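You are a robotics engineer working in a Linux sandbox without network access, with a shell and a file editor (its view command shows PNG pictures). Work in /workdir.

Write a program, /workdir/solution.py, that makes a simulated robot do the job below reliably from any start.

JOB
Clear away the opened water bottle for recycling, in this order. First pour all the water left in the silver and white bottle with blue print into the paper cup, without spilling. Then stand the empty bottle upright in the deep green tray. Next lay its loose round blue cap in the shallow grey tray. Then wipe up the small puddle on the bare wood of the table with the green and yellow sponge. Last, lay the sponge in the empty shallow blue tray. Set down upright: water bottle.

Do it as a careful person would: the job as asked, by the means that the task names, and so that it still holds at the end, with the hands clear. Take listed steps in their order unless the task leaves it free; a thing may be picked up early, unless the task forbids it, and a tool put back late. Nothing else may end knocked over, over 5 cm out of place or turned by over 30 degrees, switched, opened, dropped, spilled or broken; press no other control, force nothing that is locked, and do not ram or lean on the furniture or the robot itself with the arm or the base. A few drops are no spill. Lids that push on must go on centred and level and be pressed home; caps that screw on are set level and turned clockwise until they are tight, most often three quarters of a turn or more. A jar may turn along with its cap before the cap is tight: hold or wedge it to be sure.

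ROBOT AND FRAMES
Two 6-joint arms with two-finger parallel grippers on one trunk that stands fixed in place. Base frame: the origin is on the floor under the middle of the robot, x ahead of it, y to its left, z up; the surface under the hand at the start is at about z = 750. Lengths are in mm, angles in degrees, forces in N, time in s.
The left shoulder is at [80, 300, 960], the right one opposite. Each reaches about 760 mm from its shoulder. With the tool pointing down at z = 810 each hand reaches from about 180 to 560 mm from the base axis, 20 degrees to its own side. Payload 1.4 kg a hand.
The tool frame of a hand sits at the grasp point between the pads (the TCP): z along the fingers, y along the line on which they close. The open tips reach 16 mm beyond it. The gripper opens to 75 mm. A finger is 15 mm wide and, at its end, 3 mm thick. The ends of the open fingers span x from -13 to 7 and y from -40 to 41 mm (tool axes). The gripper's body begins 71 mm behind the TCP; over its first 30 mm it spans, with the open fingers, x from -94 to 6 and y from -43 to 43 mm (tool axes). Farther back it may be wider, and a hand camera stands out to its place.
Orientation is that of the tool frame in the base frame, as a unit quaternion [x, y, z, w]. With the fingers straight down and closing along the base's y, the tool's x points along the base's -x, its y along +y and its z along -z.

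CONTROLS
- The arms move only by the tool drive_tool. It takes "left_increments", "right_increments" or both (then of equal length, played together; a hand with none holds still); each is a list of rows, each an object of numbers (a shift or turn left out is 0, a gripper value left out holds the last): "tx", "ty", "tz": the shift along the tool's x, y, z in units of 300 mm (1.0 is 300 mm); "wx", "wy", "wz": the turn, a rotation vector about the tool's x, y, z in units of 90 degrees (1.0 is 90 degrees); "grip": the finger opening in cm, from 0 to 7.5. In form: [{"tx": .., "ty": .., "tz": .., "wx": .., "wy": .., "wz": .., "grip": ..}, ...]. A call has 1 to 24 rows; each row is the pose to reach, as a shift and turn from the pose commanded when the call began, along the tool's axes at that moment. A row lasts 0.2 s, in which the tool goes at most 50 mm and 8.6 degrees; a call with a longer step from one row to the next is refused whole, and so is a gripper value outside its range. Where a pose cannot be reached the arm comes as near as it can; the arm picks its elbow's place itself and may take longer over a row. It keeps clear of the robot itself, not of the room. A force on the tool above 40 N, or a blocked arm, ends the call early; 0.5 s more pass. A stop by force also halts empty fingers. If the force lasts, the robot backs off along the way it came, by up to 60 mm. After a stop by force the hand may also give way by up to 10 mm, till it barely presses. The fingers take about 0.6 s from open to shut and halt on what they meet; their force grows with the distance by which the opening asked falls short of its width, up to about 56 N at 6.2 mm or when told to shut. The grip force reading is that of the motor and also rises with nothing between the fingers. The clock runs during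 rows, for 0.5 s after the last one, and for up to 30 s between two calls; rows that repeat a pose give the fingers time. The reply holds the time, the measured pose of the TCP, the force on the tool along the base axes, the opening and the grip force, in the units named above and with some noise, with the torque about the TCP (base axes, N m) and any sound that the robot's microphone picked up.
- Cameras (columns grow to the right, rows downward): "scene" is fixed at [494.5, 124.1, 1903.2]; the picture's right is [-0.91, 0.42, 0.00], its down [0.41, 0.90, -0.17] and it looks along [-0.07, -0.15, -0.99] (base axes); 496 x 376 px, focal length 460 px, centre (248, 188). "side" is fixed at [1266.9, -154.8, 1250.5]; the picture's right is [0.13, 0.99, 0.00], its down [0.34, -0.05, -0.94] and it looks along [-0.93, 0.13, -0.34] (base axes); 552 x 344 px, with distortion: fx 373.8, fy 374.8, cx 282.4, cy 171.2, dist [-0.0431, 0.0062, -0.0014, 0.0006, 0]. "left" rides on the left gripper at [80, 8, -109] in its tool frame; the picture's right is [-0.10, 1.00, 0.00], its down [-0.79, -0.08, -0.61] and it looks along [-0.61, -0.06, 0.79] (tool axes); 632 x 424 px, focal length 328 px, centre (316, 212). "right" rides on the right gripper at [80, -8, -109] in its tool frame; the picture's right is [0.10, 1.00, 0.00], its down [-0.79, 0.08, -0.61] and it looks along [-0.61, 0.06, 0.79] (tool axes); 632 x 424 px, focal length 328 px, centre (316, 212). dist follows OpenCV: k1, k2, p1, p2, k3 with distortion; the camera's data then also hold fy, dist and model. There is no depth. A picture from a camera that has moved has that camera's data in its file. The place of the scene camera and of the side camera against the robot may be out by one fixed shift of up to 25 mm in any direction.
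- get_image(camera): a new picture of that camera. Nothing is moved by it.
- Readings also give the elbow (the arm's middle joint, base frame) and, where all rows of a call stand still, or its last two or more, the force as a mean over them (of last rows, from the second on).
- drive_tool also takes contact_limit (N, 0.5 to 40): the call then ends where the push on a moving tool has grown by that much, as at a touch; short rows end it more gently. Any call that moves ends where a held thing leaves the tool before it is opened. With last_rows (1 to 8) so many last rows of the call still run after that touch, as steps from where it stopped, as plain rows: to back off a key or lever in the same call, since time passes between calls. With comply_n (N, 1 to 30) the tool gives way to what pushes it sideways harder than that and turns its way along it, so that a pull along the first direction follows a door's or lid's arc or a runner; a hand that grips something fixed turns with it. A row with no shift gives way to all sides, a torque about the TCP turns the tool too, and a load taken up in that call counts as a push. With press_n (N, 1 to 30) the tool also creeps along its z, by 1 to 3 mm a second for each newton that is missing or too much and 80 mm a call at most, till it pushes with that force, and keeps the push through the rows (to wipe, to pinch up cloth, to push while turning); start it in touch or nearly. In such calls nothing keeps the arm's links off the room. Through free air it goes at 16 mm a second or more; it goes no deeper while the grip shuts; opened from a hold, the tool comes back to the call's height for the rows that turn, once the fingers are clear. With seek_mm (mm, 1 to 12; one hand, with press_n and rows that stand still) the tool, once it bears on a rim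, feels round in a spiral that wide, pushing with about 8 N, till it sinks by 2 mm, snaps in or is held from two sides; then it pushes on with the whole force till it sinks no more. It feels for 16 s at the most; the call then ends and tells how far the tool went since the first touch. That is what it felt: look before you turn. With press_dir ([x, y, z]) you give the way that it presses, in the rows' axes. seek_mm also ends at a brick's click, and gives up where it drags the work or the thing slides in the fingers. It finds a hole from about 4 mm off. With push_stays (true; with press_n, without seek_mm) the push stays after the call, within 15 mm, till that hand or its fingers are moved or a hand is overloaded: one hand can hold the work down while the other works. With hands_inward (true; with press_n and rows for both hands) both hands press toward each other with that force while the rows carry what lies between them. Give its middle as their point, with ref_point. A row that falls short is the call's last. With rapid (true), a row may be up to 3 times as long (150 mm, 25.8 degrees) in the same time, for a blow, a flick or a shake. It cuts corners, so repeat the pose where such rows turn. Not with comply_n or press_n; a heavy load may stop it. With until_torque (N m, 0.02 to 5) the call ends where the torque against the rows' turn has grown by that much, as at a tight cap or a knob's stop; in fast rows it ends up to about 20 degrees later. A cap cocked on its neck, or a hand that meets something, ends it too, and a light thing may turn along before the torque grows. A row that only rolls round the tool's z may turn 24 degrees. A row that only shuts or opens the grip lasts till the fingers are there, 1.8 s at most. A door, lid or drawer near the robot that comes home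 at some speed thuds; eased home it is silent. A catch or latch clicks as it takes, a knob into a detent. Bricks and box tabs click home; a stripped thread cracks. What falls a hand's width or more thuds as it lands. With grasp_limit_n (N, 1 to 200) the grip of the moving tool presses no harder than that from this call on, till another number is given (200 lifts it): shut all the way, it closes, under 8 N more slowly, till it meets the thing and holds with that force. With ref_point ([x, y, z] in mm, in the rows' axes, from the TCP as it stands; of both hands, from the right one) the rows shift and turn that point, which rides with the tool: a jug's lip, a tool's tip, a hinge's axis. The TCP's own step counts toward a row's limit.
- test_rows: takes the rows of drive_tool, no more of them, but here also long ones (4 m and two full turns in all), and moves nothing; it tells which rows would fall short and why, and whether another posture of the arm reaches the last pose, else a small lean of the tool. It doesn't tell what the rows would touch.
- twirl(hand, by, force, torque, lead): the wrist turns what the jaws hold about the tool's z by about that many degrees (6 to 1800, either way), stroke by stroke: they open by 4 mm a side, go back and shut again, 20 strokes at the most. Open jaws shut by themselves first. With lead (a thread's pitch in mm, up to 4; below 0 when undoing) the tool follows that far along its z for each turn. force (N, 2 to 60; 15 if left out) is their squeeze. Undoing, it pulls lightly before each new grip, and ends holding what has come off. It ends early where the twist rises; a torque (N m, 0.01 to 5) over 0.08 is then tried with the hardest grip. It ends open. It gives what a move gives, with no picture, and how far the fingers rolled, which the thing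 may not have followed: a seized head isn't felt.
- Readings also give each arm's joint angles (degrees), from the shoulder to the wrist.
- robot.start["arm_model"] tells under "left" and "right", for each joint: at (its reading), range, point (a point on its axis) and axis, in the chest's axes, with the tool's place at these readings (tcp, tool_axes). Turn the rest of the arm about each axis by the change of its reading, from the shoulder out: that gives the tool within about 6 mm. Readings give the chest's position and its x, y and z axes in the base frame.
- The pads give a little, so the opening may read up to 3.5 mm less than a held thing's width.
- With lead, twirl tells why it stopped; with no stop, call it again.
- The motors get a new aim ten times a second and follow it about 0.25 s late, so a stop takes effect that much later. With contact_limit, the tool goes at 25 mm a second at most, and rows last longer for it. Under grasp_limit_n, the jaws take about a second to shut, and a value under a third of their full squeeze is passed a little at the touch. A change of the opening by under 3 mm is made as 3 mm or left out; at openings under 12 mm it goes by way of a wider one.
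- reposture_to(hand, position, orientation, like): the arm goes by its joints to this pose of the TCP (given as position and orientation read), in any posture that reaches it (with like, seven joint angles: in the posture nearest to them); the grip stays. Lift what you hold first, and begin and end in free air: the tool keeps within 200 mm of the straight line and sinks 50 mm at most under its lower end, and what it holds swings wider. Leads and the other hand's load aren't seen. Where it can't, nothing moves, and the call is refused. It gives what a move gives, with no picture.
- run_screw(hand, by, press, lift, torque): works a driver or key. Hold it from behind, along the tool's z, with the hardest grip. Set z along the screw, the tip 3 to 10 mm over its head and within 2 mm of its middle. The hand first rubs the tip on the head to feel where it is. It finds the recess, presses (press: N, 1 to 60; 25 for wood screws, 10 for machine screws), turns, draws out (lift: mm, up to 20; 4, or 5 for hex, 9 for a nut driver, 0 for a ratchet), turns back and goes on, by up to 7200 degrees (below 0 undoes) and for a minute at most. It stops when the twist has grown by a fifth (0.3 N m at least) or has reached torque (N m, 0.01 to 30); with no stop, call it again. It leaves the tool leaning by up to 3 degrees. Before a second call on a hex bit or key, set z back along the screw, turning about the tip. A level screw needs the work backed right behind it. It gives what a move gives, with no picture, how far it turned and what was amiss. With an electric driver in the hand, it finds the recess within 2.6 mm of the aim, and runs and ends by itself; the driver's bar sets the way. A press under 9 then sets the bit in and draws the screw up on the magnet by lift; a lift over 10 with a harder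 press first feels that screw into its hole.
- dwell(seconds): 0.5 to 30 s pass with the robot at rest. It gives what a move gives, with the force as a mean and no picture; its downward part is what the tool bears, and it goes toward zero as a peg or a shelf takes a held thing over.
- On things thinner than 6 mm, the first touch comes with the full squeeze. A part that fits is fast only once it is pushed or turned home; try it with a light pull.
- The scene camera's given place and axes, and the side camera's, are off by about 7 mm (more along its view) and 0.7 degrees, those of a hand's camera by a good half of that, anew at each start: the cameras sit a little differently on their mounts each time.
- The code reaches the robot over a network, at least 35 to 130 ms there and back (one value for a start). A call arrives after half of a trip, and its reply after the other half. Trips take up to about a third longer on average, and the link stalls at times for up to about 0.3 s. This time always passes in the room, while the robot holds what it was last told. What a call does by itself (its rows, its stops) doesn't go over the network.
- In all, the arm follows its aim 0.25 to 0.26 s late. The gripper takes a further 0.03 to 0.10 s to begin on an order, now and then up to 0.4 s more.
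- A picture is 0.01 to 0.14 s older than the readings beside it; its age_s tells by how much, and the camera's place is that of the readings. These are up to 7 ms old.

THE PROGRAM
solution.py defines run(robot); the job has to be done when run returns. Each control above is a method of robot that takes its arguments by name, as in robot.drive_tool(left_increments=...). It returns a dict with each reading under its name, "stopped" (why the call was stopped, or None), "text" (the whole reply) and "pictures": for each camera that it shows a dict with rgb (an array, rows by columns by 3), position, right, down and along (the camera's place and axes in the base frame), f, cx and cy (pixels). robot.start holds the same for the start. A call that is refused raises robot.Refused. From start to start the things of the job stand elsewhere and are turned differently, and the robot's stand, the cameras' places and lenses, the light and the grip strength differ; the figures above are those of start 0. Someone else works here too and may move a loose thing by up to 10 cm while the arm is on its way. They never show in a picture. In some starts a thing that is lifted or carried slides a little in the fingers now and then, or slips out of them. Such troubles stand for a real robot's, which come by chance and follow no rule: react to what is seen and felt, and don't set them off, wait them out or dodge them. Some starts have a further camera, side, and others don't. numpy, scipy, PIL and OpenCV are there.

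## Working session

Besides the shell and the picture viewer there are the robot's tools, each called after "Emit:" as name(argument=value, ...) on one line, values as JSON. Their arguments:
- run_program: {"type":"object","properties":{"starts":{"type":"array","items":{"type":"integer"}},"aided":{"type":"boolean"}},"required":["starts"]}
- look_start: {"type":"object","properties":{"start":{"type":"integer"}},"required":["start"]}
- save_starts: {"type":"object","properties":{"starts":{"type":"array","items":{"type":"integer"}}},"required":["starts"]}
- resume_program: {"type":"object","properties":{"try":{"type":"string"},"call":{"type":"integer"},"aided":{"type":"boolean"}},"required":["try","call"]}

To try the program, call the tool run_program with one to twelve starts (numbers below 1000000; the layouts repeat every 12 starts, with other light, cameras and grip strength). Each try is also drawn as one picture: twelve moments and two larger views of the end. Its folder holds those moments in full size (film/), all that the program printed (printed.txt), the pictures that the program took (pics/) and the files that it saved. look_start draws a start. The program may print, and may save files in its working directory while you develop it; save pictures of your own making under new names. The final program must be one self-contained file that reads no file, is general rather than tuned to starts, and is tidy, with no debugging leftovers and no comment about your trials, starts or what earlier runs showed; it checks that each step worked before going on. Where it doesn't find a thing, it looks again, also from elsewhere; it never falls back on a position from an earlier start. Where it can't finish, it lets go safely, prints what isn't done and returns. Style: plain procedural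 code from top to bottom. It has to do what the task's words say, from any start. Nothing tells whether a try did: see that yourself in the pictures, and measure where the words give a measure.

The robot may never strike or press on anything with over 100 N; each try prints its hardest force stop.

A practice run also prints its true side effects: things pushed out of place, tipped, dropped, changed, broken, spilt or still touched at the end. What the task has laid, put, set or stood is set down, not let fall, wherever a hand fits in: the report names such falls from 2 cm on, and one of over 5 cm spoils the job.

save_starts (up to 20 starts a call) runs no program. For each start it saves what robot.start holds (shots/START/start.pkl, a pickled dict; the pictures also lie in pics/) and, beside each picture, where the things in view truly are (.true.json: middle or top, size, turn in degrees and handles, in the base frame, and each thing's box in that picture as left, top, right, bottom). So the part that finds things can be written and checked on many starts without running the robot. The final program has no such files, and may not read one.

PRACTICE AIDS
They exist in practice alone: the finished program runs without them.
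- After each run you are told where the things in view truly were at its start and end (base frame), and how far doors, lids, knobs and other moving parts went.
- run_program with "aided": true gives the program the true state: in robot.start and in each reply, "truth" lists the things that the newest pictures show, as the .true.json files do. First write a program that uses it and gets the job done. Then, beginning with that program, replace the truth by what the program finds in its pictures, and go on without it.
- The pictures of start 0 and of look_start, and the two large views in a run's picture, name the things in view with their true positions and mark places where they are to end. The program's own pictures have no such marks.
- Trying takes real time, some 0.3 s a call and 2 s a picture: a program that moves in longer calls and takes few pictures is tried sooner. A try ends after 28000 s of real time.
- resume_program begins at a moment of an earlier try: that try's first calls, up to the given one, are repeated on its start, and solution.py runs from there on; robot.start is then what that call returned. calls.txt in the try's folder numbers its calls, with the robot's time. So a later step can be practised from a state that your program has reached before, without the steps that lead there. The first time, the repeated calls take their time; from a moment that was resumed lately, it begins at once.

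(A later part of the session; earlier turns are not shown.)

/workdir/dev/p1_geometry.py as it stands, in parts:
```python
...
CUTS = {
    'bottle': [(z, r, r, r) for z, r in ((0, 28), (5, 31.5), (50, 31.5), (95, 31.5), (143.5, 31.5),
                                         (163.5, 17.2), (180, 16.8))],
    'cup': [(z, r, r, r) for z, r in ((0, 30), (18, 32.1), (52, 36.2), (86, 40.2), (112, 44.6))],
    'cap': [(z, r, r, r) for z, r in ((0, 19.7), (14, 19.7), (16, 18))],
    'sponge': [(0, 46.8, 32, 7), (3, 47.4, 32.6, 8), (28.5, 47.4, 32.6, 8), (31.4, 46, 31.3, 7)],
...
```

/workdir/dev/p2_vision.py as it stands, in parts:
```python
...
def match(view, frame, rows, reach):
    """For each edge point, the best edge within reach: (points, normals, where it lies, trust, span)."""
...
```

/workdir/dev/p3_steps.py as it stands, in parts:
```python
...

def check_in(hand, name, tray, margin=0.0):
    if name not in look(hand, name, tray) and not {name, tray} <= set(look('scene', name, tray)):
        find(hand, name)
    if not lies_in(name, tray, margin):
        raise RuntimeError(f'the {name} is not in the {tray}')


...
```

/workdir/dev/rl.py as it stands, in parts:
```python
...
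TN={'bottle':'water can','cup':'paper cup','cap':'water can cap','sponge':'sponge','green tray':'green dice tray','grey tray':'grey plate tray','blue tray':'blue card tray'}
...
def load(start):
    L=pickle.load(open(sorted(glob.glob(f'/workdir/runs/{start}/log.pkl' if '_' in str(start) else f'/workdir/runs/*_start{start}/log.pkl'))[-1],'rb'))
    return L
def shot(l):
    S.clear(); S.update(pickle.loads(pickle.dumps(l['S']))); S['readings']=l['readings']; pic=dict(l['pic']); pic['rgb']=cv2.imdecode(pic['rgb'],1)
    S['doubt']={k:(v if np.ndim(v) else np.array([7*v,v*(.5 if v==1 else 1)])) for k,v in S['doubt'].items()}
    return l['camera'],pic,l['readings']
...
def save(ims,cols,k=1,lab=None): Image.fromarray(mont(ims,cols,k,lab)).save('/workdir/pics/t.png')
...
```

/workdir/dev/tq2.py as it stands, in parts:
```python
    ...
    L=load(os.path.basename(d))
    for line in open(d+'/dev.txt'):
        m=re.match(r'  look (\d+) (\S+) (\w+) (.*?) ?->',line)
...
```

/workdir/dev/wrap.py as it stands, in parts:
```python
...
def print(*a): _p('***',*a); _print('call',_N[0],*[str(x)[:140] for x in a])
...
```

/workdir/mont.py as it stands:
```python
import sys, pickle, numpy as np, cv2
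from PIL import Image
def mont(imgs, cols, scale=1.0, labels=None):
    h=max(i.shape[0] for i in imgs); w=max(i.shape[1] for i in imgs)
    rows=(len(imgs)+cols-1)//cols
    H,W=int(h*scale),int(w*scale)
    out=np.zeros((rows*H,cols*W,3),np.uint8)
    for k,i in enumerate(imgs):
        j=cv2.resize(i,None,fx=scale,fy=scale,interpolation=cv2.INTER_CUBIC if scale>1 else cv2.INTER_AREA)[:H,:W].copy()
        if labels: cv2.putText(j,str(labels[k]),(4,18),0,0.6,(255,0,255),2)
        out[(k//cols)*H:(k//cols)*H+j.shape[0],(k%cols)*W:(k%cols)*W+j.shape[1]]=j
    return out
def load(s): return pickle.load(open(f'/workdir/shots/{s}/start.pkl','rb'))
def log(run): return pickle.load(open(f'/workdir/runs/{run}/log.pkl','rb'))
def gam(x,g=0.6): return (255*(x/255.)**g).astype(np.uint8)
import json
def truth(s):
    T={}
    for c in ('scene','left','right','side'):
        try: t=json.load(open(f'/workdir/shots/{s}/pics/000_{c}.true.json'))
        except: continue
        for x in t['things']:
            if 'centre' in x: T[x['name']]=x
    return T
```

```bash
cd /workdir && cat > dev/rep.py <<'EOF'
from rl import *
import os,re
ims=[];lab=[]
for d in sys.argv[1:]:
    L=load(os.path.basename(d)); txt=open(d+'/dev.txt').read().split('\n'); print('==',d[5:])
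    print('  wet',[' '.join(l.split()[1:4]) for l in txt if l.startswith('  wet')], 'strokes',sum('wipe_over/travel' in l for l in txt))
    last={}; out=[]
    for l in txt:
        m=re.match(r'  load (\d+) (\S+) (\w+) (\w+) (\S+) \[(.*?)\] \[(.*?)\]',l)
        if m:
            v=np.array((m[6]+' '+m[7]).split(),float)
            if abs(v-last.get(m[3],0)).max()>3.5 or m[4]!='True': out.append(f"{m[1]} {m[2]} {m[5]} {v.round().astype(int).tolist()}".replace(', ',',')); last[m[3]]=v
            last['min'+m[3]]=min(last.get('min'+m[3],1),float(m[5]))
    print('  load',out,'min',last.get('minbottle'),last.get('minsponge'))
    for l in txt:
        if 'MOVED' in l or l.startswith('   !') or l.startswith('***') or ('MISS' in l and 'green tray ->' not in l): print('  ',re.sub(r' d \[.*?\] tilt \[.*?\]','',l)[:150])
    pos={}
    for i,l in enumerate(L):
        for n in CUTS:
            if TN[n] in l['truth']:
                t=l['truth'][TN[n]]; c=np.array(t['centre'])
                if n in pos and ('tray' in n or n=='cup' or l['S']['held']=={'left':None,'right':None} and 'check_in' not in l['who'] and l['n']-t['n']<=1 and l['n']-pos[n][1]<12) and np.linalg.norm(c-pos[n][0])>2.5: print('   true move',n,c-pos[n][0],'at',i,l['who'],'since call',pos[n][1],'to',t['n'])
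                pos[n]=c,t['n']
    w=[l for l in L if l['who']=='wipe/see_water']
    if w: ims.append(shot(w[-1])[1]['rgb']); lab.append(d[-3:])
if ims: save(ims,3 if len(ims)<7 else 4,.7 if len(ims)<7 else .6,lab)
EOF
rm -f pics/t.png; ./py dev/rep.py runs/008*
```

```text
== 008_start30
  wet ['scene 346 1.0', 'right 489 1.0', 'right 0 1.0'] strokes 4
  load ['101 lay_sponge/check_load 0.56 [-2,-1,5,1,1,1]'] min 0.75 0.54
== 008_start31
  wet ['scene 178 1.0', 'right 350 0.98', 'right 0 1.0'] strokes 4
  load ['56 stand_bottle/check_load 0.71 [3,-1,0,5,1,2]', '72 wipe/fetch/check_load 0.54 [-2,0,4,0,1,1]'] min 0.7 0.44
      ! 188 right stopped in row 2 (right hand): the held thing left the tool; the commanded pose is now the measured one
== 008_start33
  wet ['scene 297 1.0', 'right 299 0.9', 'right 67 0.84', 'right 153 1.0', 'right 51 0.84', 'right 0 1.0'] strokes 8
  load ['110 wipe/check_load 0.52 [-2,0,4,1,1,0]'] min 0.78 0.45
== 008_start34
  wet ['scene 261 1.0', 'right 366 0.99', 'right 0 0.96'] strokes 4
  load ['92 wipe/check_load 0.54 [-2,-1,4,1,1,0]'] min 0.78 0.46
== 008_start35
  wet ['scene 300 1.0', 'right 386 1.0', 'right 0 1.0'] strokes 4
  load ['73 wipe/fetch/check_load 0.57 [-1,0,4,1,1,0]', '100 lay_sponge/check_load 0.46 [-2,0,7,0,-3,-1]'] min 0.82 0.44
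     look 59 lay_cap/fetch/find scene  -> bottl,cup,cap,spong,green,grey ,blue   MOVED bottle[ -1.4 -12.7   0. ]
== 008_start38
  wet ['scene 290 1.0', 'right 342 1.0', 'right 0 1.0'] strokes 4
  load ['94 wipe/check_load 0.54 [-1,0,4,0,1,0]'] min 0.66 0.51
   true move cup [-1.  5.  0.] at 91 wipe/wipe_over+x since call 244 to 251
```

View /workdir/pics/t.png

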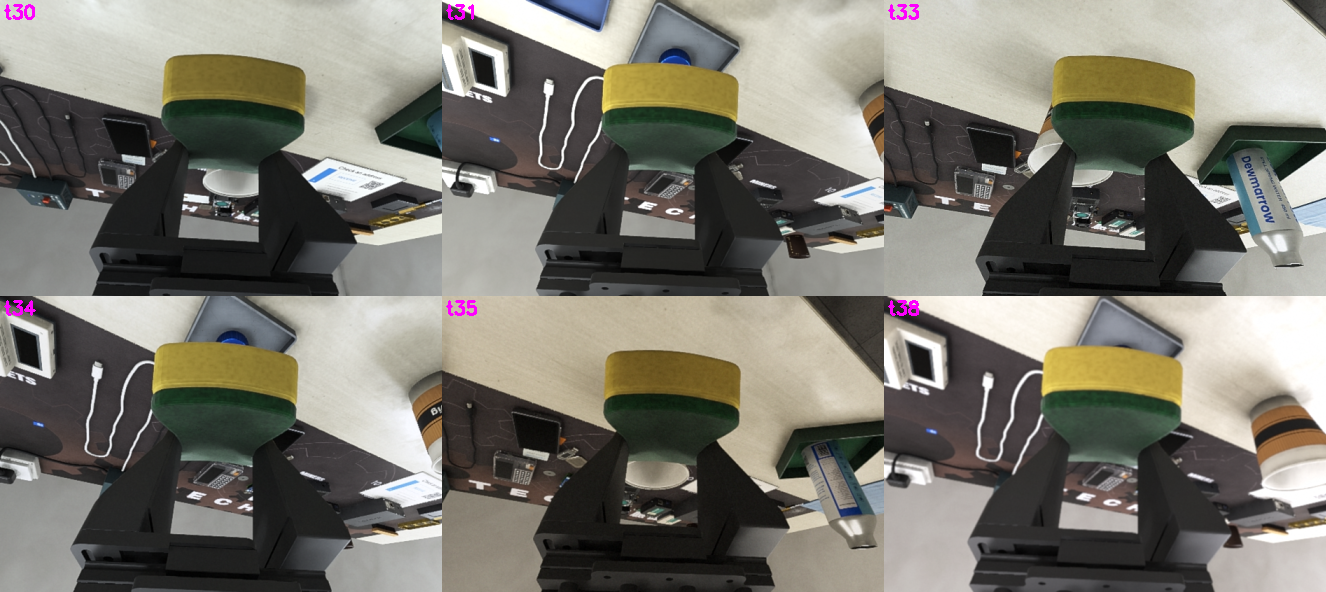

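```bash
cd /workdir && ls && wc -l dev/p*.py solution.py && cat dev/p1_geometry.py
```

```text
build.sh
dev
mk.sh
mont.py
pics
py
runs
shots
solution.py
start0
   404 dev/p1_geometry.py
   449 dev/p2_vision.py
   399 dev/p3_steps.py
  1310 solution.py
  2562 total
"""Pour a bottle out into a cup, put bottle, cap and sponge in their trays and wipe up a puddle.

Lengths are in mm and angles in degrees. A pose is (position, rotation matrix), a place on the
table is (x, y, yaw). A check that fails raises RuntimeError, and the step is then tried anew.
"""
import cv2
import numpy as np
from scipy.spatial.transform import Rotation

TABLE = 750.0
TRAY_FLOOR = 2.0
WALL = 2.0
OPEN = 75.0
UP = np.array([0.0, 0.0, 1.0])
WORK_AREA = ((250, 700), (-580, 580))
CELL = 2.0
RED, BLUE, ANY = 0, 2, 3

SIDE = {'left': 1, 'right': -1}
LINKS = np.array([264.0, 252.2, 74.0])
KINK = 13.77
WRIST = np.array([-44.0, 0.0, -166.3])
JOINT_LOW = np.array([-148, -88, KINK + 12, -88, 2, -118])
JOINT_HIGH = np.array([173, 118, 175, 88, 178, 118])
# Outline of an open finger as the hand camera sees it, from the outer edge round the tip.
FINGER_OUTLINE = np.array([[7.5, 51.3, -31], [7.5, 43.8, -13], [7.5, 40.2, 9], [5, 38.5, 15.5],
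                           [3, 37.5, 16.4], [-5, 37.5, 16.6], [-17.5, 37.5, 4], [-32, 37.5, -17]])

# Each thing as a stack of level cuts: height, half length, half width, corner radius.
CUTS = {
    'bottle': [(z, r, r, r) for z, r in ((0, 28), (5, 31.5), (50, 31.5), (95, 31.5), (143.5, 31.5),
                                         (163.5, 17.2), (180, 16.8))],
    'cup': [(z, r, r, r) for z, r in ((0, 30), (18, 32.1), (52, 36.2), (86, 40.2), (112, 44.6))],
    'cap': [(z, r, r, r) for z, r in ((0, 19.7), (14, 19.7), (16, 18))],
    'sponge': [(0, 46.8, 32, 7), (3, 47.4, 32.6, 8), (28.5, 47.4, 32.6, 8), (31.4, 46, 31.3, 7)],
    'green tray': [(0, 75, 75, 5), (28, 75, 75, 5)],
    'grey tray': [(0, 52, 52, 5), (12, 52, 52, 5)],
    'blue tray': [(0, 52, 38, 5), (10, 52, 38, 5)],
}
# Lightness, blueness and greenness of each top against the wood's: (mean, spread).
COLOUR = {
    'bottle': ((0.2, 0.1, 0), (0.22, 0.6, 0.2)),
    'label': ((0.65, 0.2, 0), (0.4, 0.9, 0.3)),
    'cup': ((0.75, 0, 0), (0.5, 0.18, 0.08)),
    'cap': ((0.6, 1.35, -0.25), (0.65, 0.95, 0.45)),
    'sponge': ((0.33, 0.2, 0.52), (0.25, 0.25, 0.27)),
    'green tray': ((0.25, 0.22, 0.47), (0.25, 0.27, 0.27)),
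    'grey tray': ((0.64, 0.18, -0.04), (0.25, 0.12, 0.08)),
    'blue tray': ((0.5, 0.8, -0.18), (0.38, 0.35, 0.2)),
}

# How each thing is taken: height of the pinch, and ways as (pitch of the fingers, reach beyond the TCP).
GRASP = {'bottle': (102, ((18, -7), (26, -6), (34, 0))),
         'cap': (10.5, ((56, 9), (70, 9), (85, 9))),
         'sponge': (19, ((56, 9), (70, 9), (85, 9)))}
# How far a load may well shift along and turn about the tool's axes.
SLIP = {'bottle': (25, 4, 15, 8, 12, 8), 'sponge': (5, 2, 5, 5, 15, 5)}
SPONGE_SQUEEZE = 44.0
SPONGE_SEAM = 26.0
WIPE_DEPTH = 10.0

# What the robot knows at the moment; filled by run().
S = {}


# ---------------------------------------------------------------- geometry

def spin(vector):
    return cv2.Rodrigues(np.radians(np.asarray(vector, float)))[0]


def turn_between(a, b):
    """The rotation vector, in the axes of a, that leads from a to b."""
    return np.degrees(Rotation.from_matrix(a.T @ b).as_rotvec())


def facing(yaw, pitch):
    """Tool axes with the fingers pointing along yaw and pitch below level, camera underneath."""
    return spin(UP * yaw) @ spin([0, 90 + pitch, 0])


def chain(outer, inner):
    return outer[0] + outer[1] @ inner[0], outer[1] @ inner[1]


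def carry(frame, points):
    return frame[0] + points @ frame[1].T


def frame_at(place, yaw=0.0, height=0.0):
    return np.array([place[0], place[1], TABLE + height]), spin(UP * (place[2] + yaw))


def backed(goal, distance):
    return goal[0] - distance * goal[1][:, 2], goal[1]


def raised(goal, height):
    return goal[0] + height * UP, goal[1]


def apart(a, b):
    return np.hypot(a[0] - b[0], a[1] - b[1])


def near(a, b, within):
    return np.linalg.norm(a[0] - b[0]) < within and np.linalg.norm(turn_between(a[1], b[1])) < within


def symmetry(name):
    """The turn after which a thing looks the same; 0 for a round one."""
    _, length, width, corner = CUTS[name][0]
    return 0 if length == corner else 90 if length == width else 180


def rim_distance(x, y, length, width, corner):
    u, v = abs(x) - length + corner, abs(y) - width + corner
    return np.hypot(np.maximum(u, 0), np.maximum(v, 0)) + np.minimum(np.maximum(u, v), 0) - corner


def gap_to(name, points):
    """How far points, given in a thing's own frame, lie outside it."""
    cuts, height = np.array(CUTS[name]), points[..., 2]
    size = [np.interp(height, cuts[:, 0], cuts[:, k]) for k in (1, 2, 3)]
    beside, above = rim_distance(points[..., 0], points[..., 1], *size), np.maximum(height - cuts[-1, 0], -height)
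    return np.hypot(np.maximum(beside, 0), np.maximum(above, 0)) + np.minimum(np.maximum(beside, above), 0)


def beyond_rim(tray, points):
    origin, axes = frame_at(S['places'][tray])
    local = (points - origin) @ axes
    return rim_distance(local[..., 0], local[..., 1], *CUTS[tray][0][1:]) + WALL


def tray_under(name, place):
    trays = [tray for tray in S['places'] if 'tray' in tray and 'tray' not in name]
    return next((tray for tray in trays if beyond_rim(tray, frame_at(place)[0]) < 0), None)


def frame_of(name, place):
    return frame_at(place, 0, TRAY_FLOOR if tray_under(name, place) else 0)


def shell(cuts):
    angles = np.radians(np.arange(5, 360, 10))
    c, s = np.cos(angles), np.sin(angles)
    return np.vstack([np.c_[(a - r) * np.sign(c) + r * c, (b - r) * np.sign(s) + r * s, z + 0 * c]
                      for z, a, b, r in cuts])


def grid(xs, ys, height):
    x, y = np.meshgrid(xs, ys, indexing='ij')
    return np.dstack([x, y, np.full(x.shape, TABLE + height)])


# ---------------------------------------------------------------- the arms

def shoulder(hand):
    return S['chest'] + [60, 300 * SIDE[hand], 0]


def bearing(hand, point):
    x, y = point[:2] - shoulder(hand)[:2]
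    return np.degrees(np.arctan2(y, x))


def lean(hand, point):
    """The turn from the tool axes that the motors read to those that its camera has shown."""
    return spin(spin(UP * bearing(hand, point)) @ S['tilt'][hand])


def as_true(hand, position, axes):
    wrist = position + axes @ WRIST
    axes = lean(hand, wrist) @ axes
    return wrist + S['shift'][hand] - axes @ WRIST, axes


def as_read(hand, position, axes):
    wrist = position + axes @ WRIST - S['shift'][hand]
    axes = lean(hand, wrist).T @ axes
    return wrist - axes @ WRIST, axes


def reading(hand):
    now = S['readings']
    return (np.array(now[hand + '_position']),
            Rotation.from_quat(now[hand + '_orientation']).as_matrix())


def pose(hand):
    return as_true(hand, *reading(hand))


def opening(hand):
    return S['readings'][hand + '_grip_width']


def joints(hand, goal):
    """Joint angles for a tool pose; beyond reach, the elbow reads less than straight."""
    position, axes = as_read(hand, *goal)
    side, wrist, along = SIDE[hand], position + axes @ WRIST - shoulder(hand), axes[:, 2]
    azimuth = np.arctan2(wrist[1], wrist[0])
    out = np.array([np.cos(azimuth), np.sin(azimuth), 0])
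    across = np.array([-out[1], out[0], 0])
    slope = (np.arctan2(along @ out, along[2]) + 1.2) % (2 * np.pi) - 1.2
    level = out * np.cos(slope) - UP * np.sin(slope)
    r, h = wrist @ out - 20 - LINKS[2] * np.sin(slope), wrist[2] - LINKS[2] * np.cos(slope)
    cosine = (r * r + h * h - LINKS[0] ** 2 - LINKS[1] ** 2) / (2 * LINKS[0] * LINKS[1])
    bend = np.arccos(np.clip(cosine, -1, 1)) - max(cosine - 1, 0)
    upper = np.arctan2(r, h) - np.arctan2(LINKS[1] * np.sin(bend), LINKS[0] + LINKS[1] * np.cos(bend))
    angles = [-side * azimuth, upper, bend, slope - upper - bend,
              side * np.arcsin(np.clip(along @ across, -1, 1)),
              side * np.arctan2(level @ axes[:, 1], level @ axes[:, 0])]
    return np.degrees(angles) + [0, 0, KINK, -KINK, 90, 0]


def posture(hand, angles):
    """The tool pose for these joint angles, and the joints' places from shoulder to wrist."""
    side = SIDE[hand]
    slopes = np.radians(np.cumsum(angles[1:4]) - [0, KINK, 0])
    plane = spin(UP * -side * angles[0])
    links = np.c_[LINKS * np.sin(slopes), np.zeros(3), LINKS * np.cos(slopes)]
    bones = shoulder(hand) + np.cumsum(np.vstack([[20, 0, 0], links]), axis=0) @ plane.T
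    axes = (plane @ spin([0, np.degrees(slopes[2]), 0]) @ spin([side * (90 - angles[4]), 0, 0])
            @ spin(UP * -side * angles[5]))
    return as_true(hand, bones[-1] - axes @ WRIST, axes), bones + S['shift'][hand]


def joint_room(hand, path):
    angles = np.array([joints(hand, goal) for goal in path])
    return min((angles - JOINT_LOW).min(), (JOINT_HIGH - angles).min())


def rod(radius, *corners):
    points = np.vstack([np.linspace(a, b, 5) for a, b in zip(corners, corners[1:])])
    return np.c_[points, np.full(len(points), radius)]


def hand_parts(hand, width=None):
    """The gripper as clusters of balls (x, y, z, r) in tool axes: with its load, or empty at a width."""
    h = (opening(hand) if width is None else width) / 2
    w = max(h + 17, 35)
    parts = [rod(1.5, (6, s * (h + 27), -64), (6, s * (h + 7), -14), (4, s * (h + 1), 15),
                 (-5, s * (h + 1), 16), (-33, s * (h + 1), -18), (-92, s * (h + 1), -64))
             for s in (1, -1)]
    parts.append(rod(11, (-4, w, -73), (-84, w, -73), (-84, -w, -73), (-4, -w, -73), (-4, w, -73)))
    parts.append(rod(36, (-44, 0, -115), WRIST))
    parts.append(rod(17, (82, 8 * SIDE[hand], -113), (20, 0, -135)))
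    if S['held'][hand] and width is None:
        position, axes = S['hold'][hand]
        points = (shell(CUTS[S['held'][hand]]) - position) @ axes
        parts.append(np.c_[points, np.ones(len(points))])
    return parts


def arm_parts(hand, goal):
    bones = posture(hand, joints(hand, goal))[1]
    return [rod(45, a, b) for a, b in zip(bones, bones[1:])]


def lying():
    return {name: place for name, place in S['places'].items() if name not in S['held'].values()}


def free_room(hand, path, ignore=(), width=None):
    """For each pose, the gap between the arm with its load and the nearest thing."""
    parts = np.vstack(hand_parts(hand, width))
    balls = np.array([np.vstack([np.c_[carry(goal, parts[:, :3]), parts[:, 3]], *arm_parts(hand, goal)])
                      for goal in path])
    height = balls[..., 2] - TABLE
    gaps = np.full(height.shape, 999.0) if 'table' in ignore else height
    for name, place in lying().items():
        if name not in ignore:
            origin, axes = frame_at(place)
            gaps = np.minimum(gaps, gap_to(name, (balls[..., :3] - origin) @ axes))
    return (gaps - balls[..., 3]).min(axis=1)


def choose(hand, options, ignore, what, width=None):
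    """Of options (choice, cost, poses), the choice that leaves most room to things and joints."""
    best, best_score = None, -np.inf
    for choice, cost, path in options:
        slack = joint_room(hand, path)
        if slack > 0:
            gap = free_room(hand, path, ignore, width).min()
            score = min(gap, 20) + 0.3 * min(gap, 45) + min(slack, 12) - cost
            if gap > 2 and score > best_score:
                best, best_score = choice, score
    if best is None:
        raise RuntimeError('no room or reach to ' + what)
    return best


# ---------------------------------------------------------------- moving

def line(start, goal, step=30.0, swing=6.0):
    shift, turn = goal[0] - start[0], turn_between(start[1], goal[1])
    count = int(max(np.linalg.norm(shift) / step, np.linalg.norm(turn) / swing)) + 1
    return [(start[0] + shift * k, start[1] @ spin(turn * k)) for k in np.linspace(0, 1, count + 1)[1:]]


def arc(hand, start, goal, step, swing):
    """Poses from start to goal with all joints turning evenly, eased at both ends."""
    first, last = joints(hand, start), joints(hand, goal)
    shares = np.linspace(0, 1, 25)
    fine = [posture(hand, first + (last - first) * k)[0] for k in shares]
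    rows = np.cumsum([0] + [max(np.linalg.norm(b[0] - a[0]) / step,
                                np.linalg.norm(turn_between(a[1], b[1])) / swing) + 1e-6
                            for a, b in zip(fine, fine[1:])])
    t = np.linspace(0, 1, int(1.3 * rows[-1]) + 2)[1:]
    eased = 0.45 * t + 0.55 * t * t * (3 - 2 * t)
    return [posture(hand, first + (last - first) * k)[0] for k in np.interp(eased * rows[-1], rows, shares)]


def send(hand, rows, **options):
    S['readings'] = reply = S['robot'].drive_tool(**{hand + '_increments': rows}, **options)
    return reply['stopped']


def drive(hand, path, **options):
    """Play poses, counted from where the tool is, which takes up the joints' lag."""
    path = [reading(hand)] + [as_read(hand, *goal) for goal in path]
    for first in range(0, len(path) - 1, 24):
        origin, axes = path[first]
        rows = [dict(zip(('tx', 'ty', 'tz', 'wx', 'wy', 'wz'),
                         np.r_[(p - origin) @ axes / 300, turn_between(axes, r) / 90].tolist()))
                for p, r in path[first + 1:first + 25]]
        stopped = send(hand, rows, **options)
        check_hold(hand)
        if stopped:
            raise RuntimeError(f'the {hand} arm was stopped: {stopped}')


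def slide(hand, goal, step=12.0, **options):
    drive(hand, line(pose(hand), goal, step, step / 3), **options)


def creep(hand, goal, within=2.0, step=8.0):
    """Go straight in short moves, each of which takes up what friction kept from the last."""
    for way in line(pose(hand), goal, step, step / 3):
        slide(hand, way)
    for _ in range(3):
        if near(pose(hand), goal, within):
            return
        slide(hand, goal)


def travel(hand, goal):
    """Go to a pose by the lowest way that keeps clear of everything."""
    start = pose(hand)
    step, swing = {None: (42, 7.5), 'bottle': (20, 4)}.get(S['held'][hand], (30, 6))
    ends = free_room(hand, [start, goal])
    best, best_spare = None, -12.0
    for rise, pull in ((None, 0), (0, 0), (40, 0), (40, 0.5), (90, 0), (90, 0.5), (150, 0), (150, 0.5), (220, 0.4)):
        stops = [start, goal]
        if rise is not None:
            top = max(start[0][2], goal[0][2]) + rise
            stops[1:1] = [(p + (top - p[2]) * (UP - pull * spin(UP * bearing(hand, p))[:, 0]), r)
                          for p, r in (start, goal) if top - p[2] > 5]
        if joint_room(hand, stops[1:]) < -2:
            continue
        path = [way for a, b in zip(stops, stops[1:]) for way in arc(hand, a, b, step, swing)]
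        points = np.array([p for p, _ in path])
        wanted = np.min([gap + 0.25 * np.linalg.norm(points - end[0], axis=1)
                         for gap, end in zip(ends, (start, goal))], axis=0)
        spare = (free_room(hand, path) - np.minimum(wanted, 35)).min()
        if spare > best_spare:
            best, best_spare = path, spare
        if spare > -3:
            break
    if best is None:
        raise RuntimeError(f'no clear way for the {hand} hand')
    drive(hand, best)


def grip(hand, width, force=200):
    send(hand, [{'grip': width / 10}] * 2, grasp_limit_n=force)


def let_go(hand, width=OPEN):
    name, S['held'][hand] = S['held'][hand], None
    if name:
        (position, axes), (offset, turn) = pose(hand), S['hold'][hand]
        own = axes @ turn.T
        yaw = np.degrees(np.arctan2(own[1, 0], own[0, 0])) if symmetry(name) else 0.0
        S['places'][name] = np.r_[(position - own @ offset)[:2], yaw]
    grip(hand, width)


def check_hold(hand):
    name = S['held'][hand]
    if name and (opening(hand) < 0.4 * CUTS[name][1][2] or S['readings'][hand + '_finger_force'] < 1.5):
        let_go(hand)
        raise RuntimeError(f'the {name} slipped out of the fingers')


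def park(hand):
    """Swing a hand out to its side, keeping a bottle upright."""
    out = shoulder(hand), spin(UP * 60 * SIDE[hand])
    goal = chain(out, (np.array([220, 0, 60]), facing(0, 75)))
    if S['held'][hand] == 'bottle':
        goal = chain(out, chain((np.array([430, 0, 0]), np.eye(3)), S['hold'][hand]))
    if not near(pose(hand), goal, 30):
        travel(hand, goal)
```

```bash
cd /workdir && cat dev/p3_steps.py
```

```text
# ---------------------------------------------------------------- finding

def outward(hand, place, back, height, pitch, aside=0.0):
    """A pose short of a place on the table, facing it from the hand's shoulder."""
    yaw = bearing(hand, place)
    return carry(frame_at((*place[:2], yaw)), np.array([-back, aside, height])), facing(yaw, pitch)


def survey(hand):
    """Poses from which a hand's camera sees its part of the table."""
    return [chain((shoulder(hand), spin(UP * yaw * SIDE[hand])), (np.array([reach, 0, 70]), facing(0, pitch)))
            for yaw, reach, pitch in ((0, 230, 85), (-42, 330, 78), (25, 280, 82))]


def search(seen, what):
    """Look from above, then with the hands out of the way, then with each free hand."""
    if seen('scene'):
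        return
    for hand in SIDE:
        park(hand)
    if seen('scene'):
        return
    for hand in SIDE:
        for spot_to_look_from in survey(hand) if S['held'][hand] != 'bottle' else []:
            travel(hand, spot_to_look_from)
            if seen(hand):
                return
        park(hand)
    raise RuntimeError(f'the {what} is nowhere to be seen')


def locate(name):
    search(lambda camera: name in look(camera, name, everywhere=True), name)


def view_from_above(hand, place, height=0.0, sides=(1, -1)):
    """Bring the hand's camera over a place, with the sponge beside the line of sight."""
    asides = [150 * side for side in sides] if S['held'][hand] == 'sponge' else (0, 50, -50)
    poses = [(outward(hand, place, back + height / 4.5, 140 + 0.64 * height + rise, pitch, aside), abs(aside) / 5 + cost)
             for aside in asides for back, rise, pitch, cost in ((65, 0, 73, 0), (120, 10, 62, 8), (30, 50, 85, 12))]
    travel(hand, choose(hand, [(goal, cost, [goal]) for goal, cost in poses], (), 'look'))


def find(hand, name):
    """Go and see a thing with the hand's camera, looking for it anew if it has gone."""
    look('scene')
    for _ in range(4):
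        if name not in S['places']:
            locate(name)
        place = S['places'][name]
        view_from_above(hand, place, CUTS[name][-1][0])
        if name not in look(hand, name):
            locate(name)
        elif apart(place, S['places'][name]) < 25:
            return
    raise RuntimeError(f'the {hand} camera does not show the {name}')


def stays(name, *cameras):
    """Whether one of the cameras shows a thing; raises if it has been moved."""
    place = S['places'][name]
    seen = any(name in look(camera, name) for camera in cameras)
    if apart(place, S['places'][name]) > 20:
        raise RuntimeError(f'the {name} has been moved')
    return seen


def aim(name, local):
    return chain(frame_of(name, S['places'][name]), local)


def home_in(hand, name, local, within):
    """Move, look and correct, till the tool has a pose that is given in a thing's own frame."""
    for _ in range(4):
        creep(hand, aim(name, local), within)
        if not stays(name, hand, hand):
            raise RuntimeError(f'the {name} is no longer in sight')
        if near(pose(hand), aim(name, local), within):
            return


def lies_in(name, tray, margin=0.0):
    return beyond_rim(tray, carry(frame_at(S['places'][name]), shell(CUTS[name][:1]))).max() < margin


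# ---------------------------------------------------------------- picking and placing

def yaws_for(hand, name, place):
    """Ways to face a thing, as turns in the frame of its place, each with its cost."""
    ahead = bearing(hand, place) - place[2]
    turns = (0, 180) if name == 'sponge' else ahead + np.arange(-70, 71, 10)
    return [(yaw, abs((yaw - ahead + 180) % 360 - 180) / 10) for yaw in turns]


def pinch(name, yaw, pitch, beyond):
    """The tool's pose, in a thing's own frame, for taking it."""
    return backed((UP * GRASP[name][0], facing(yaw, pitch)), beyond)


def close_on(hand, name, yaw):
    """Shut the fingers on a thing, check what they hold and note how it sits in them."""
    width = 2 * CUTS[name][1][2]
    if name == 'sponge':
        grip(hand, SPONGE_SQUEEZE)
    else:
        grip(hand, 0, 200 if name == 'bottle' else 20)
        if not width - 7 < opening(hand) < width + 3:
            grip(hand, OPEN)
            raise RuntimeError(f'the fingers did not close on the {name}')
    (origin, own), (position, axes) = aim(name, (np.zeros(3), spin(UP * yaw))), pose(hand)
    centred = position - axes[:, 1] * (axes[:, 1] @ (position - origin - UP * GRASP[name][0]))
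    S['held'][hand], S['hold'][hand] = name, ((centred - origin) @ own, own.T @ axes)
    if name in SLIP:
        note_load(hand)


def load_is_seen(hand):
    return S['held'][hand] not in SLIP or follow_load(hand) or follow_load(hand)


def check_load(hand):
    if not load_is_seen(hand):
        raise RuntimeError(f"the {S['held'][hand]} has shifted too far in the fingers")


def fetch(hand, name):
    """Pick a thing up, unless the hand has a good hold of it already."""
    if S['held'][hand] == name and load_is_seen(hand):
        return
    put_aside(hand)
    find(hand, name)
    place = S['places'][name]
    ways = [(yaw, pinch(name, yaw, *way), cost + 5 * k)
            for k, way in enumerate(GRASP[name][1]) for yaw, cost in yaws_for(hand, name, place)]
    ignore = (name,) if name == 'bottle' else (name, 'table', tray_under(name, place))
    yaw, local = choose(hand, [((yaw, local), cost, [aim(name, backed(local, back)) for back in (0, 40, 85)])
                               for yaw, local, cost in ways], ignore, 'take the ' + name, OPEN)
    travel(hand, aim(name, backed(local, 100 if name == 'bottle' else 70)))
    stays(name, hand, hand)
    for back in (70, 42, 0) if name == 'bottle' else (38,):
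        home_in(hand, name, backed(local, back), 3)
    creep(hand, aim(name, local))
    close_on(hand, name, yaw)
    slide(hand, raised(pose(hand), 60), 8)
    check_load(hand)


def seated(hand, yaw):
    """The tool's pose, in a tray's own frame, that has the load standing in its middle."""
    return chain((UP * TRAY_FLOOR, spin(UP * yaw)), S['hold'][hand])


def facing_for(hand, tray):
    """The turn in a tray with which the load is best set down."""
    name = S['held'][hand]
    seats = [(yaw, cost, aim(tray, seated(hand, yaw))) for yaw, cost in yaws_for(hand, name, S['places'][tray])]
    return choose(hand, [(yaw, cost, [goal, raised(goal, 60), backed(goal, 70)]) for yaw, cost, goal in seats],
                  () if name == 'bottle' else (tray, 'table'), 'reach the ' + tray, OPEN)


def set_down(hand, goal):
    """Lower the load onto its place, open the fingers and draw them clear."""
    name = S['held'][hand]
    creep(hand, raised(goal, 15), 1.5 if name == 'sponge' else 4)
    creep(hand, raised(goal, 2.5), 6, 4.5)
    if name == 'bottle':
        slide(hand, raised(goal, -5), 3)
    let_go(hand, 58 if name == 'cap' else OPEN)
    creep(hand, backed(goal, 30) if name == 'bottle' else raised(goal, 26), 6)
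    slide(hand, backed(goal, 90 if name == 'bottle' else 60), 8)
    grip(hand, OPEN)


def put_aside(hand):
    """Set the load, if there is one, down on free table near where it was taken."""
    if S['held'][hand]:
        x, y, _ = S['places'][S['held'][hand]]
        spots = [(u, y + v) for u in range(390, 560, 40) for v in range(-160, 161, 40)]
        seats = [(apart(spot, (x, y)) / 20, chain(frame_at((*spot, bearing(hand, np.array(spot)))), S['hold'][hand]))
                 for spot in spots if S['puddle'] is None or apart(spot, S['puddle'].mean(axis=0)) > 90]
        goal = choose(hand, [(goal, cost, [goal, raised(goal, 60), backed(goal, 70)]) for cost, goal in seats],
                      ('table',), 'put the load down')
        travel(hand, raised(goal, 50))
        set_down(hand, goal)


def check_in(hand, name, tray, margin=0.0):
    if name not in look(hand, name, tray) and not {name, tray} <= set(look('scene', name, tray)):
        find(hand, name)
    if not lies_in(name, tray, margin):
        raise RuntimeError(f'the {name} is not in the {tray}')


def lay_in(name, tray, margin=0.0):
    """Lay a low thing in its tray with the right hand."""
    fetch('right', name)
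    find('right', tray)
    yaw = facing_for('right', tray)
    travel('right', aim(tray, backed(seated('right', yaw), 65)))
    check_load('right')
    stays(tray, 'right')
    home_in('right', tray, backed(seated('right', yaw), 45), 3 if name == 'sponge' else 6)
    check_load('right')
    set_down('right', aim(tray, seated('right', yaw)))
    check_in('right', name, tray, margin)


# ---------------------------------------------------------------- the steps

def tipped(cup, heading, twist, tilt):
    """The left tool's pose with the bottle tilted towards a heading and its lip at the cup."""
    short = np.interp(tilt, (0, 45, 70, 100, 135), (90, 35, 18, 18, 8))
    over = np.interp(tilt, (0, 45, 70, 90, 110), (130, 90, 52, 36, 27))
    origin, level = frame_at((*cup[:2], heading), 0, CUTS['cup'][-1][0])
    axes = level @ spin([0, tilt, 0])
    foot = origin + level @ [-short, 0, over] - axes @ [16, 0, CUTS['bottle'][-1][0]]
    goal = chain((foot, axes @ spin(UP * twist)), S['hold']['left'])
    return raised(goal, np.clip(13 - free_room('left', [goal])[0], 0, 25))


def pour():
    """Empty the bottle into the cup, with the right hand's camera watching the cup."""
    fetch('left', 'bottle')
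    look('scene')
    if 'cup' not in S['places']:
        locate('cup')
    cup = S['places']['cup']
    ahead = bearing('left', cup)
    heading, twist = choose('left', [((ahead - turn, twist), (abs(turn - 75) + abs(twist - 45)) / 10,
                                      [tipped(cup, ahead - turn, twist, tilt) for tilt in (0, 45, 70, 90, 115, 138)])
                                     for turn in range(30, 121, 15) for twist in range(15, 91, 15)], ('cup',), 'pour')
    posts = [(carry(frame_at((*cup[:2], yaw)), np.array([-250, 0, 235])), facing(yaw, 62)) for yaw in (65, 80, 50, 95)]
    travel('right', choose('right', [(post, k, [post]) for k, post in enumerate(posts)], (), 'watch the cup'))
    travel('left', tipped(cup, heading, twist, 0))
    passed = []
    try:
        for tilt in (0, 22, 45, 55, 65, 75, 85, 95, 105, 115, 127, 138):
            passed.append(tilt)
            check_load('left')
            drive('left', line(pose('left'), tipped(cup, heading, twist, tilt), 10, 1.1 if 45 < tilt < 120 else 2.5))
            if tilt < 60 and not stays('cup', 'right', 'scene'):
                raise RuntimeError('the cup is not in sight')
        S['readings'] = S['robot'].dwell(seconds=4)
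        check_load('left')
        if (pose('left')[1] @ S['hold']['left'][1].T)[2, 2] > np.cos(np.radians(128)):
            raise RuntimeError('the bottle was not tipped far enough to run empty')
    finally:
        for tilt in passed[-3::-2] + [0] if S['held']['left'] else []:
            slide('left', tipped(cup, heading, twist, tilt))


def stand_bottle():
    """Stand the bottle in the green tray."""
    fetch('left', 'bottle')
    park('right')
    for _ in range(2):
        locate('green tray')
        yaw = facing_for('left', 'green tray')
        travel('left', aim('green tray', raised(seated('left', yaw), 60)))
        if stays('green tray', 'scene'):
            break
    check_load('left')
    set_down('left', aim('green tray', seated('left', yaw)))
    check_in('left', 'bottle', 'green tray')


def lay_cap():
    park('left')
    lay_in('cap', 'grey tray')


def strokes_over(wet):
    """The clear strokes that draw the sponge back over wet points: (from, to, how well each is wiped, cost)."""
    centre, strokes = wet.mean(axis=0), []
    for turn in range(-60, 61, 15):
        frame = frame_at((*centre, bearing('right', centre) + turn))
        x, y = ((wet - centre) @ frame[1][:2, :2]).T
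        steps = np.arange(x.max() - 26, min(x.min(), x.max() - 70) - 41, -8)
        for lane in np.arange(y.min() - 24, y.max() + 25, 6):
            path = [chain(frame, chain((np.array([step, lane, 0]), np.eye(3)), S['hold']['right'])) for step in steps]
            gaps = free_room('right', path, ('table',))
            free = (gaps > 6) & [joint_room('right', [goal]) > 5 for goal in path]
            run = max(np.split(np.arange(len(steps)), np.flatnonzero(np.diff(free)) + 1), key=lambda k: free[k].sum())
            if free[run].sum() > 5:
                margin = np.min([33 - abs(y - lane), steps[run[0]] + 47 - x, x - steps[run[-1]] + 25], axis=0)
                cost = abs(turn) / 400 + max(20 - gaps[run].min(), 0) / 60
                strokes.append((path[run[0]], path[run[-1]], np.clip(margin / 14, 0, 1), cost))
    return strokes


def wipe_over(wet):
    """Draw the sponge over wet points stroke by stroke; pushed, it would dig in and bend the wrist."""
    strokes, left = strokes_over(wet), np.ones(len(wet))
    if not any(stroke[2].any() for stroke in strokes):
        raise RuntimeError('no room to wipe')
    for _ in range(4):
        first, last, wiped, _ = max(strokes, key=lambda stroke: (left @ stroke[2]) * (1 - stroke[3]))
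        travel('right', raised(first, 35))
        creep('right', raised(first, 4), 4)
        slide('right', raised(first, -WIPE_DEPTH), 3)
        send_along = last[0] - first[0]
        slide('right', (pose('right')[0] + send_along, pose('right')[1]), 6)
        slide('right', raised(last, 45), 8)
        left *= 1 - 0.75 * wiped
        if left.max() < 0.2:
            break


def see_water(centre):
    """Points on the rim of the water that the right hand's camera shows round a centre."""
    for sides in ((1, -1), (1,), (-1,)):
        view_from_above('right', centre, 30, sides)
        view = make_view(snap('right'))
        study(view)
        points, share = wet_points(view, centre)
        if share > 0.85:
            return points
    raise RuntimeError('the place of the puddle is hidden')


def wipe():
    """Wipe till the puddle is gone."""
    if S['puddle'] is None:
        search(note_puddle, 'puddle')
    fetch('right', 'sponge')
    look('scene')
    centre = S['puddle'].mean(axis=0)
    wet = see_water(centre)
    if len(wet) < 40:
        wet = S['puddle']
    for _ in range(3):
        wipe_over(wet)
        check_load('right')
        wet = see_water(centre)
        if len(wet) == 0:
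            return
    raise RuntimeError('some water is left')


def lay_sponge():
    lay_in('sponge', 'blue tray', 1.5)


def note_puddle(camera):
    view = make_view(snap(camera))
    study(view)
    S['puddle'] = spot_puddle(view)
    return S['puddle'] is not None


def prepare():
    """Learn how the cameras sit on the hands, and where everything lies."""
    S['readings'] = S['robot'].dwell(seconds=0.5)
    shots = {hand: [snap(hand)] for hand in SIDE}
    for hand in SIDE:
        slide(hand, raised(pose(hand), 110), 24)
        travel(hand, survey(hand)[0])
        shots[hand].append(snap(hand))
        park(hand)
        find_mount(hand, [snap(hand)] + shots[hand])
    look('scene', *CUTS)
    for hand in SIDE:
        study(make_view(shots[hand][1]))
    note_puddle('scene')
    for name in CUTS:
        if name not in S['places']:
            locate(name)


def withdraw(hand):
    """Lift a low hand clear of the things round it."""
    if pose(hand)[0][2] < TABLE + 140:
        slide(hand, raised(pose(hand), 50) if S['held'][hand] else backed(pose(hand), 55))


def attempt(step, tries=4):
    for _ in range(tries):
        try:
            step()
            return True
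        except (RuntimeError, S['robot'].Refused) as trouble:
            print(f'{step.__name__}: {trouble}')
            for hand in SIDE:
                withdraw(hand)
    return False


def run(robot):
    S.update({'robot': robot, 'readings': robot.start, 'chest': np.array(robot.start['chest position']),
              'places': {}, 'puddle': None, 'wood': {}, 'mount': {}, 'hold': {}, 'marks': {},
              'held': dict.fromkeys(SIDE), 'doubt': {'scene': (0.1, 0.01), 'left': (18, 2.5), 'right': (18, 2.5)},
              'shift': {hand: np.zeros(3) for hand in SIDE}, 'tilt': {hand: np.zeros(3) for hand in SIDE}})
    for step in (prepare, pour, stand_bottle, lay_cap, wipe, lay_sponge):
        if not attempt(step):
            print('Not done:', step.__name__)
            return
    park('right')
    look('scene')
```

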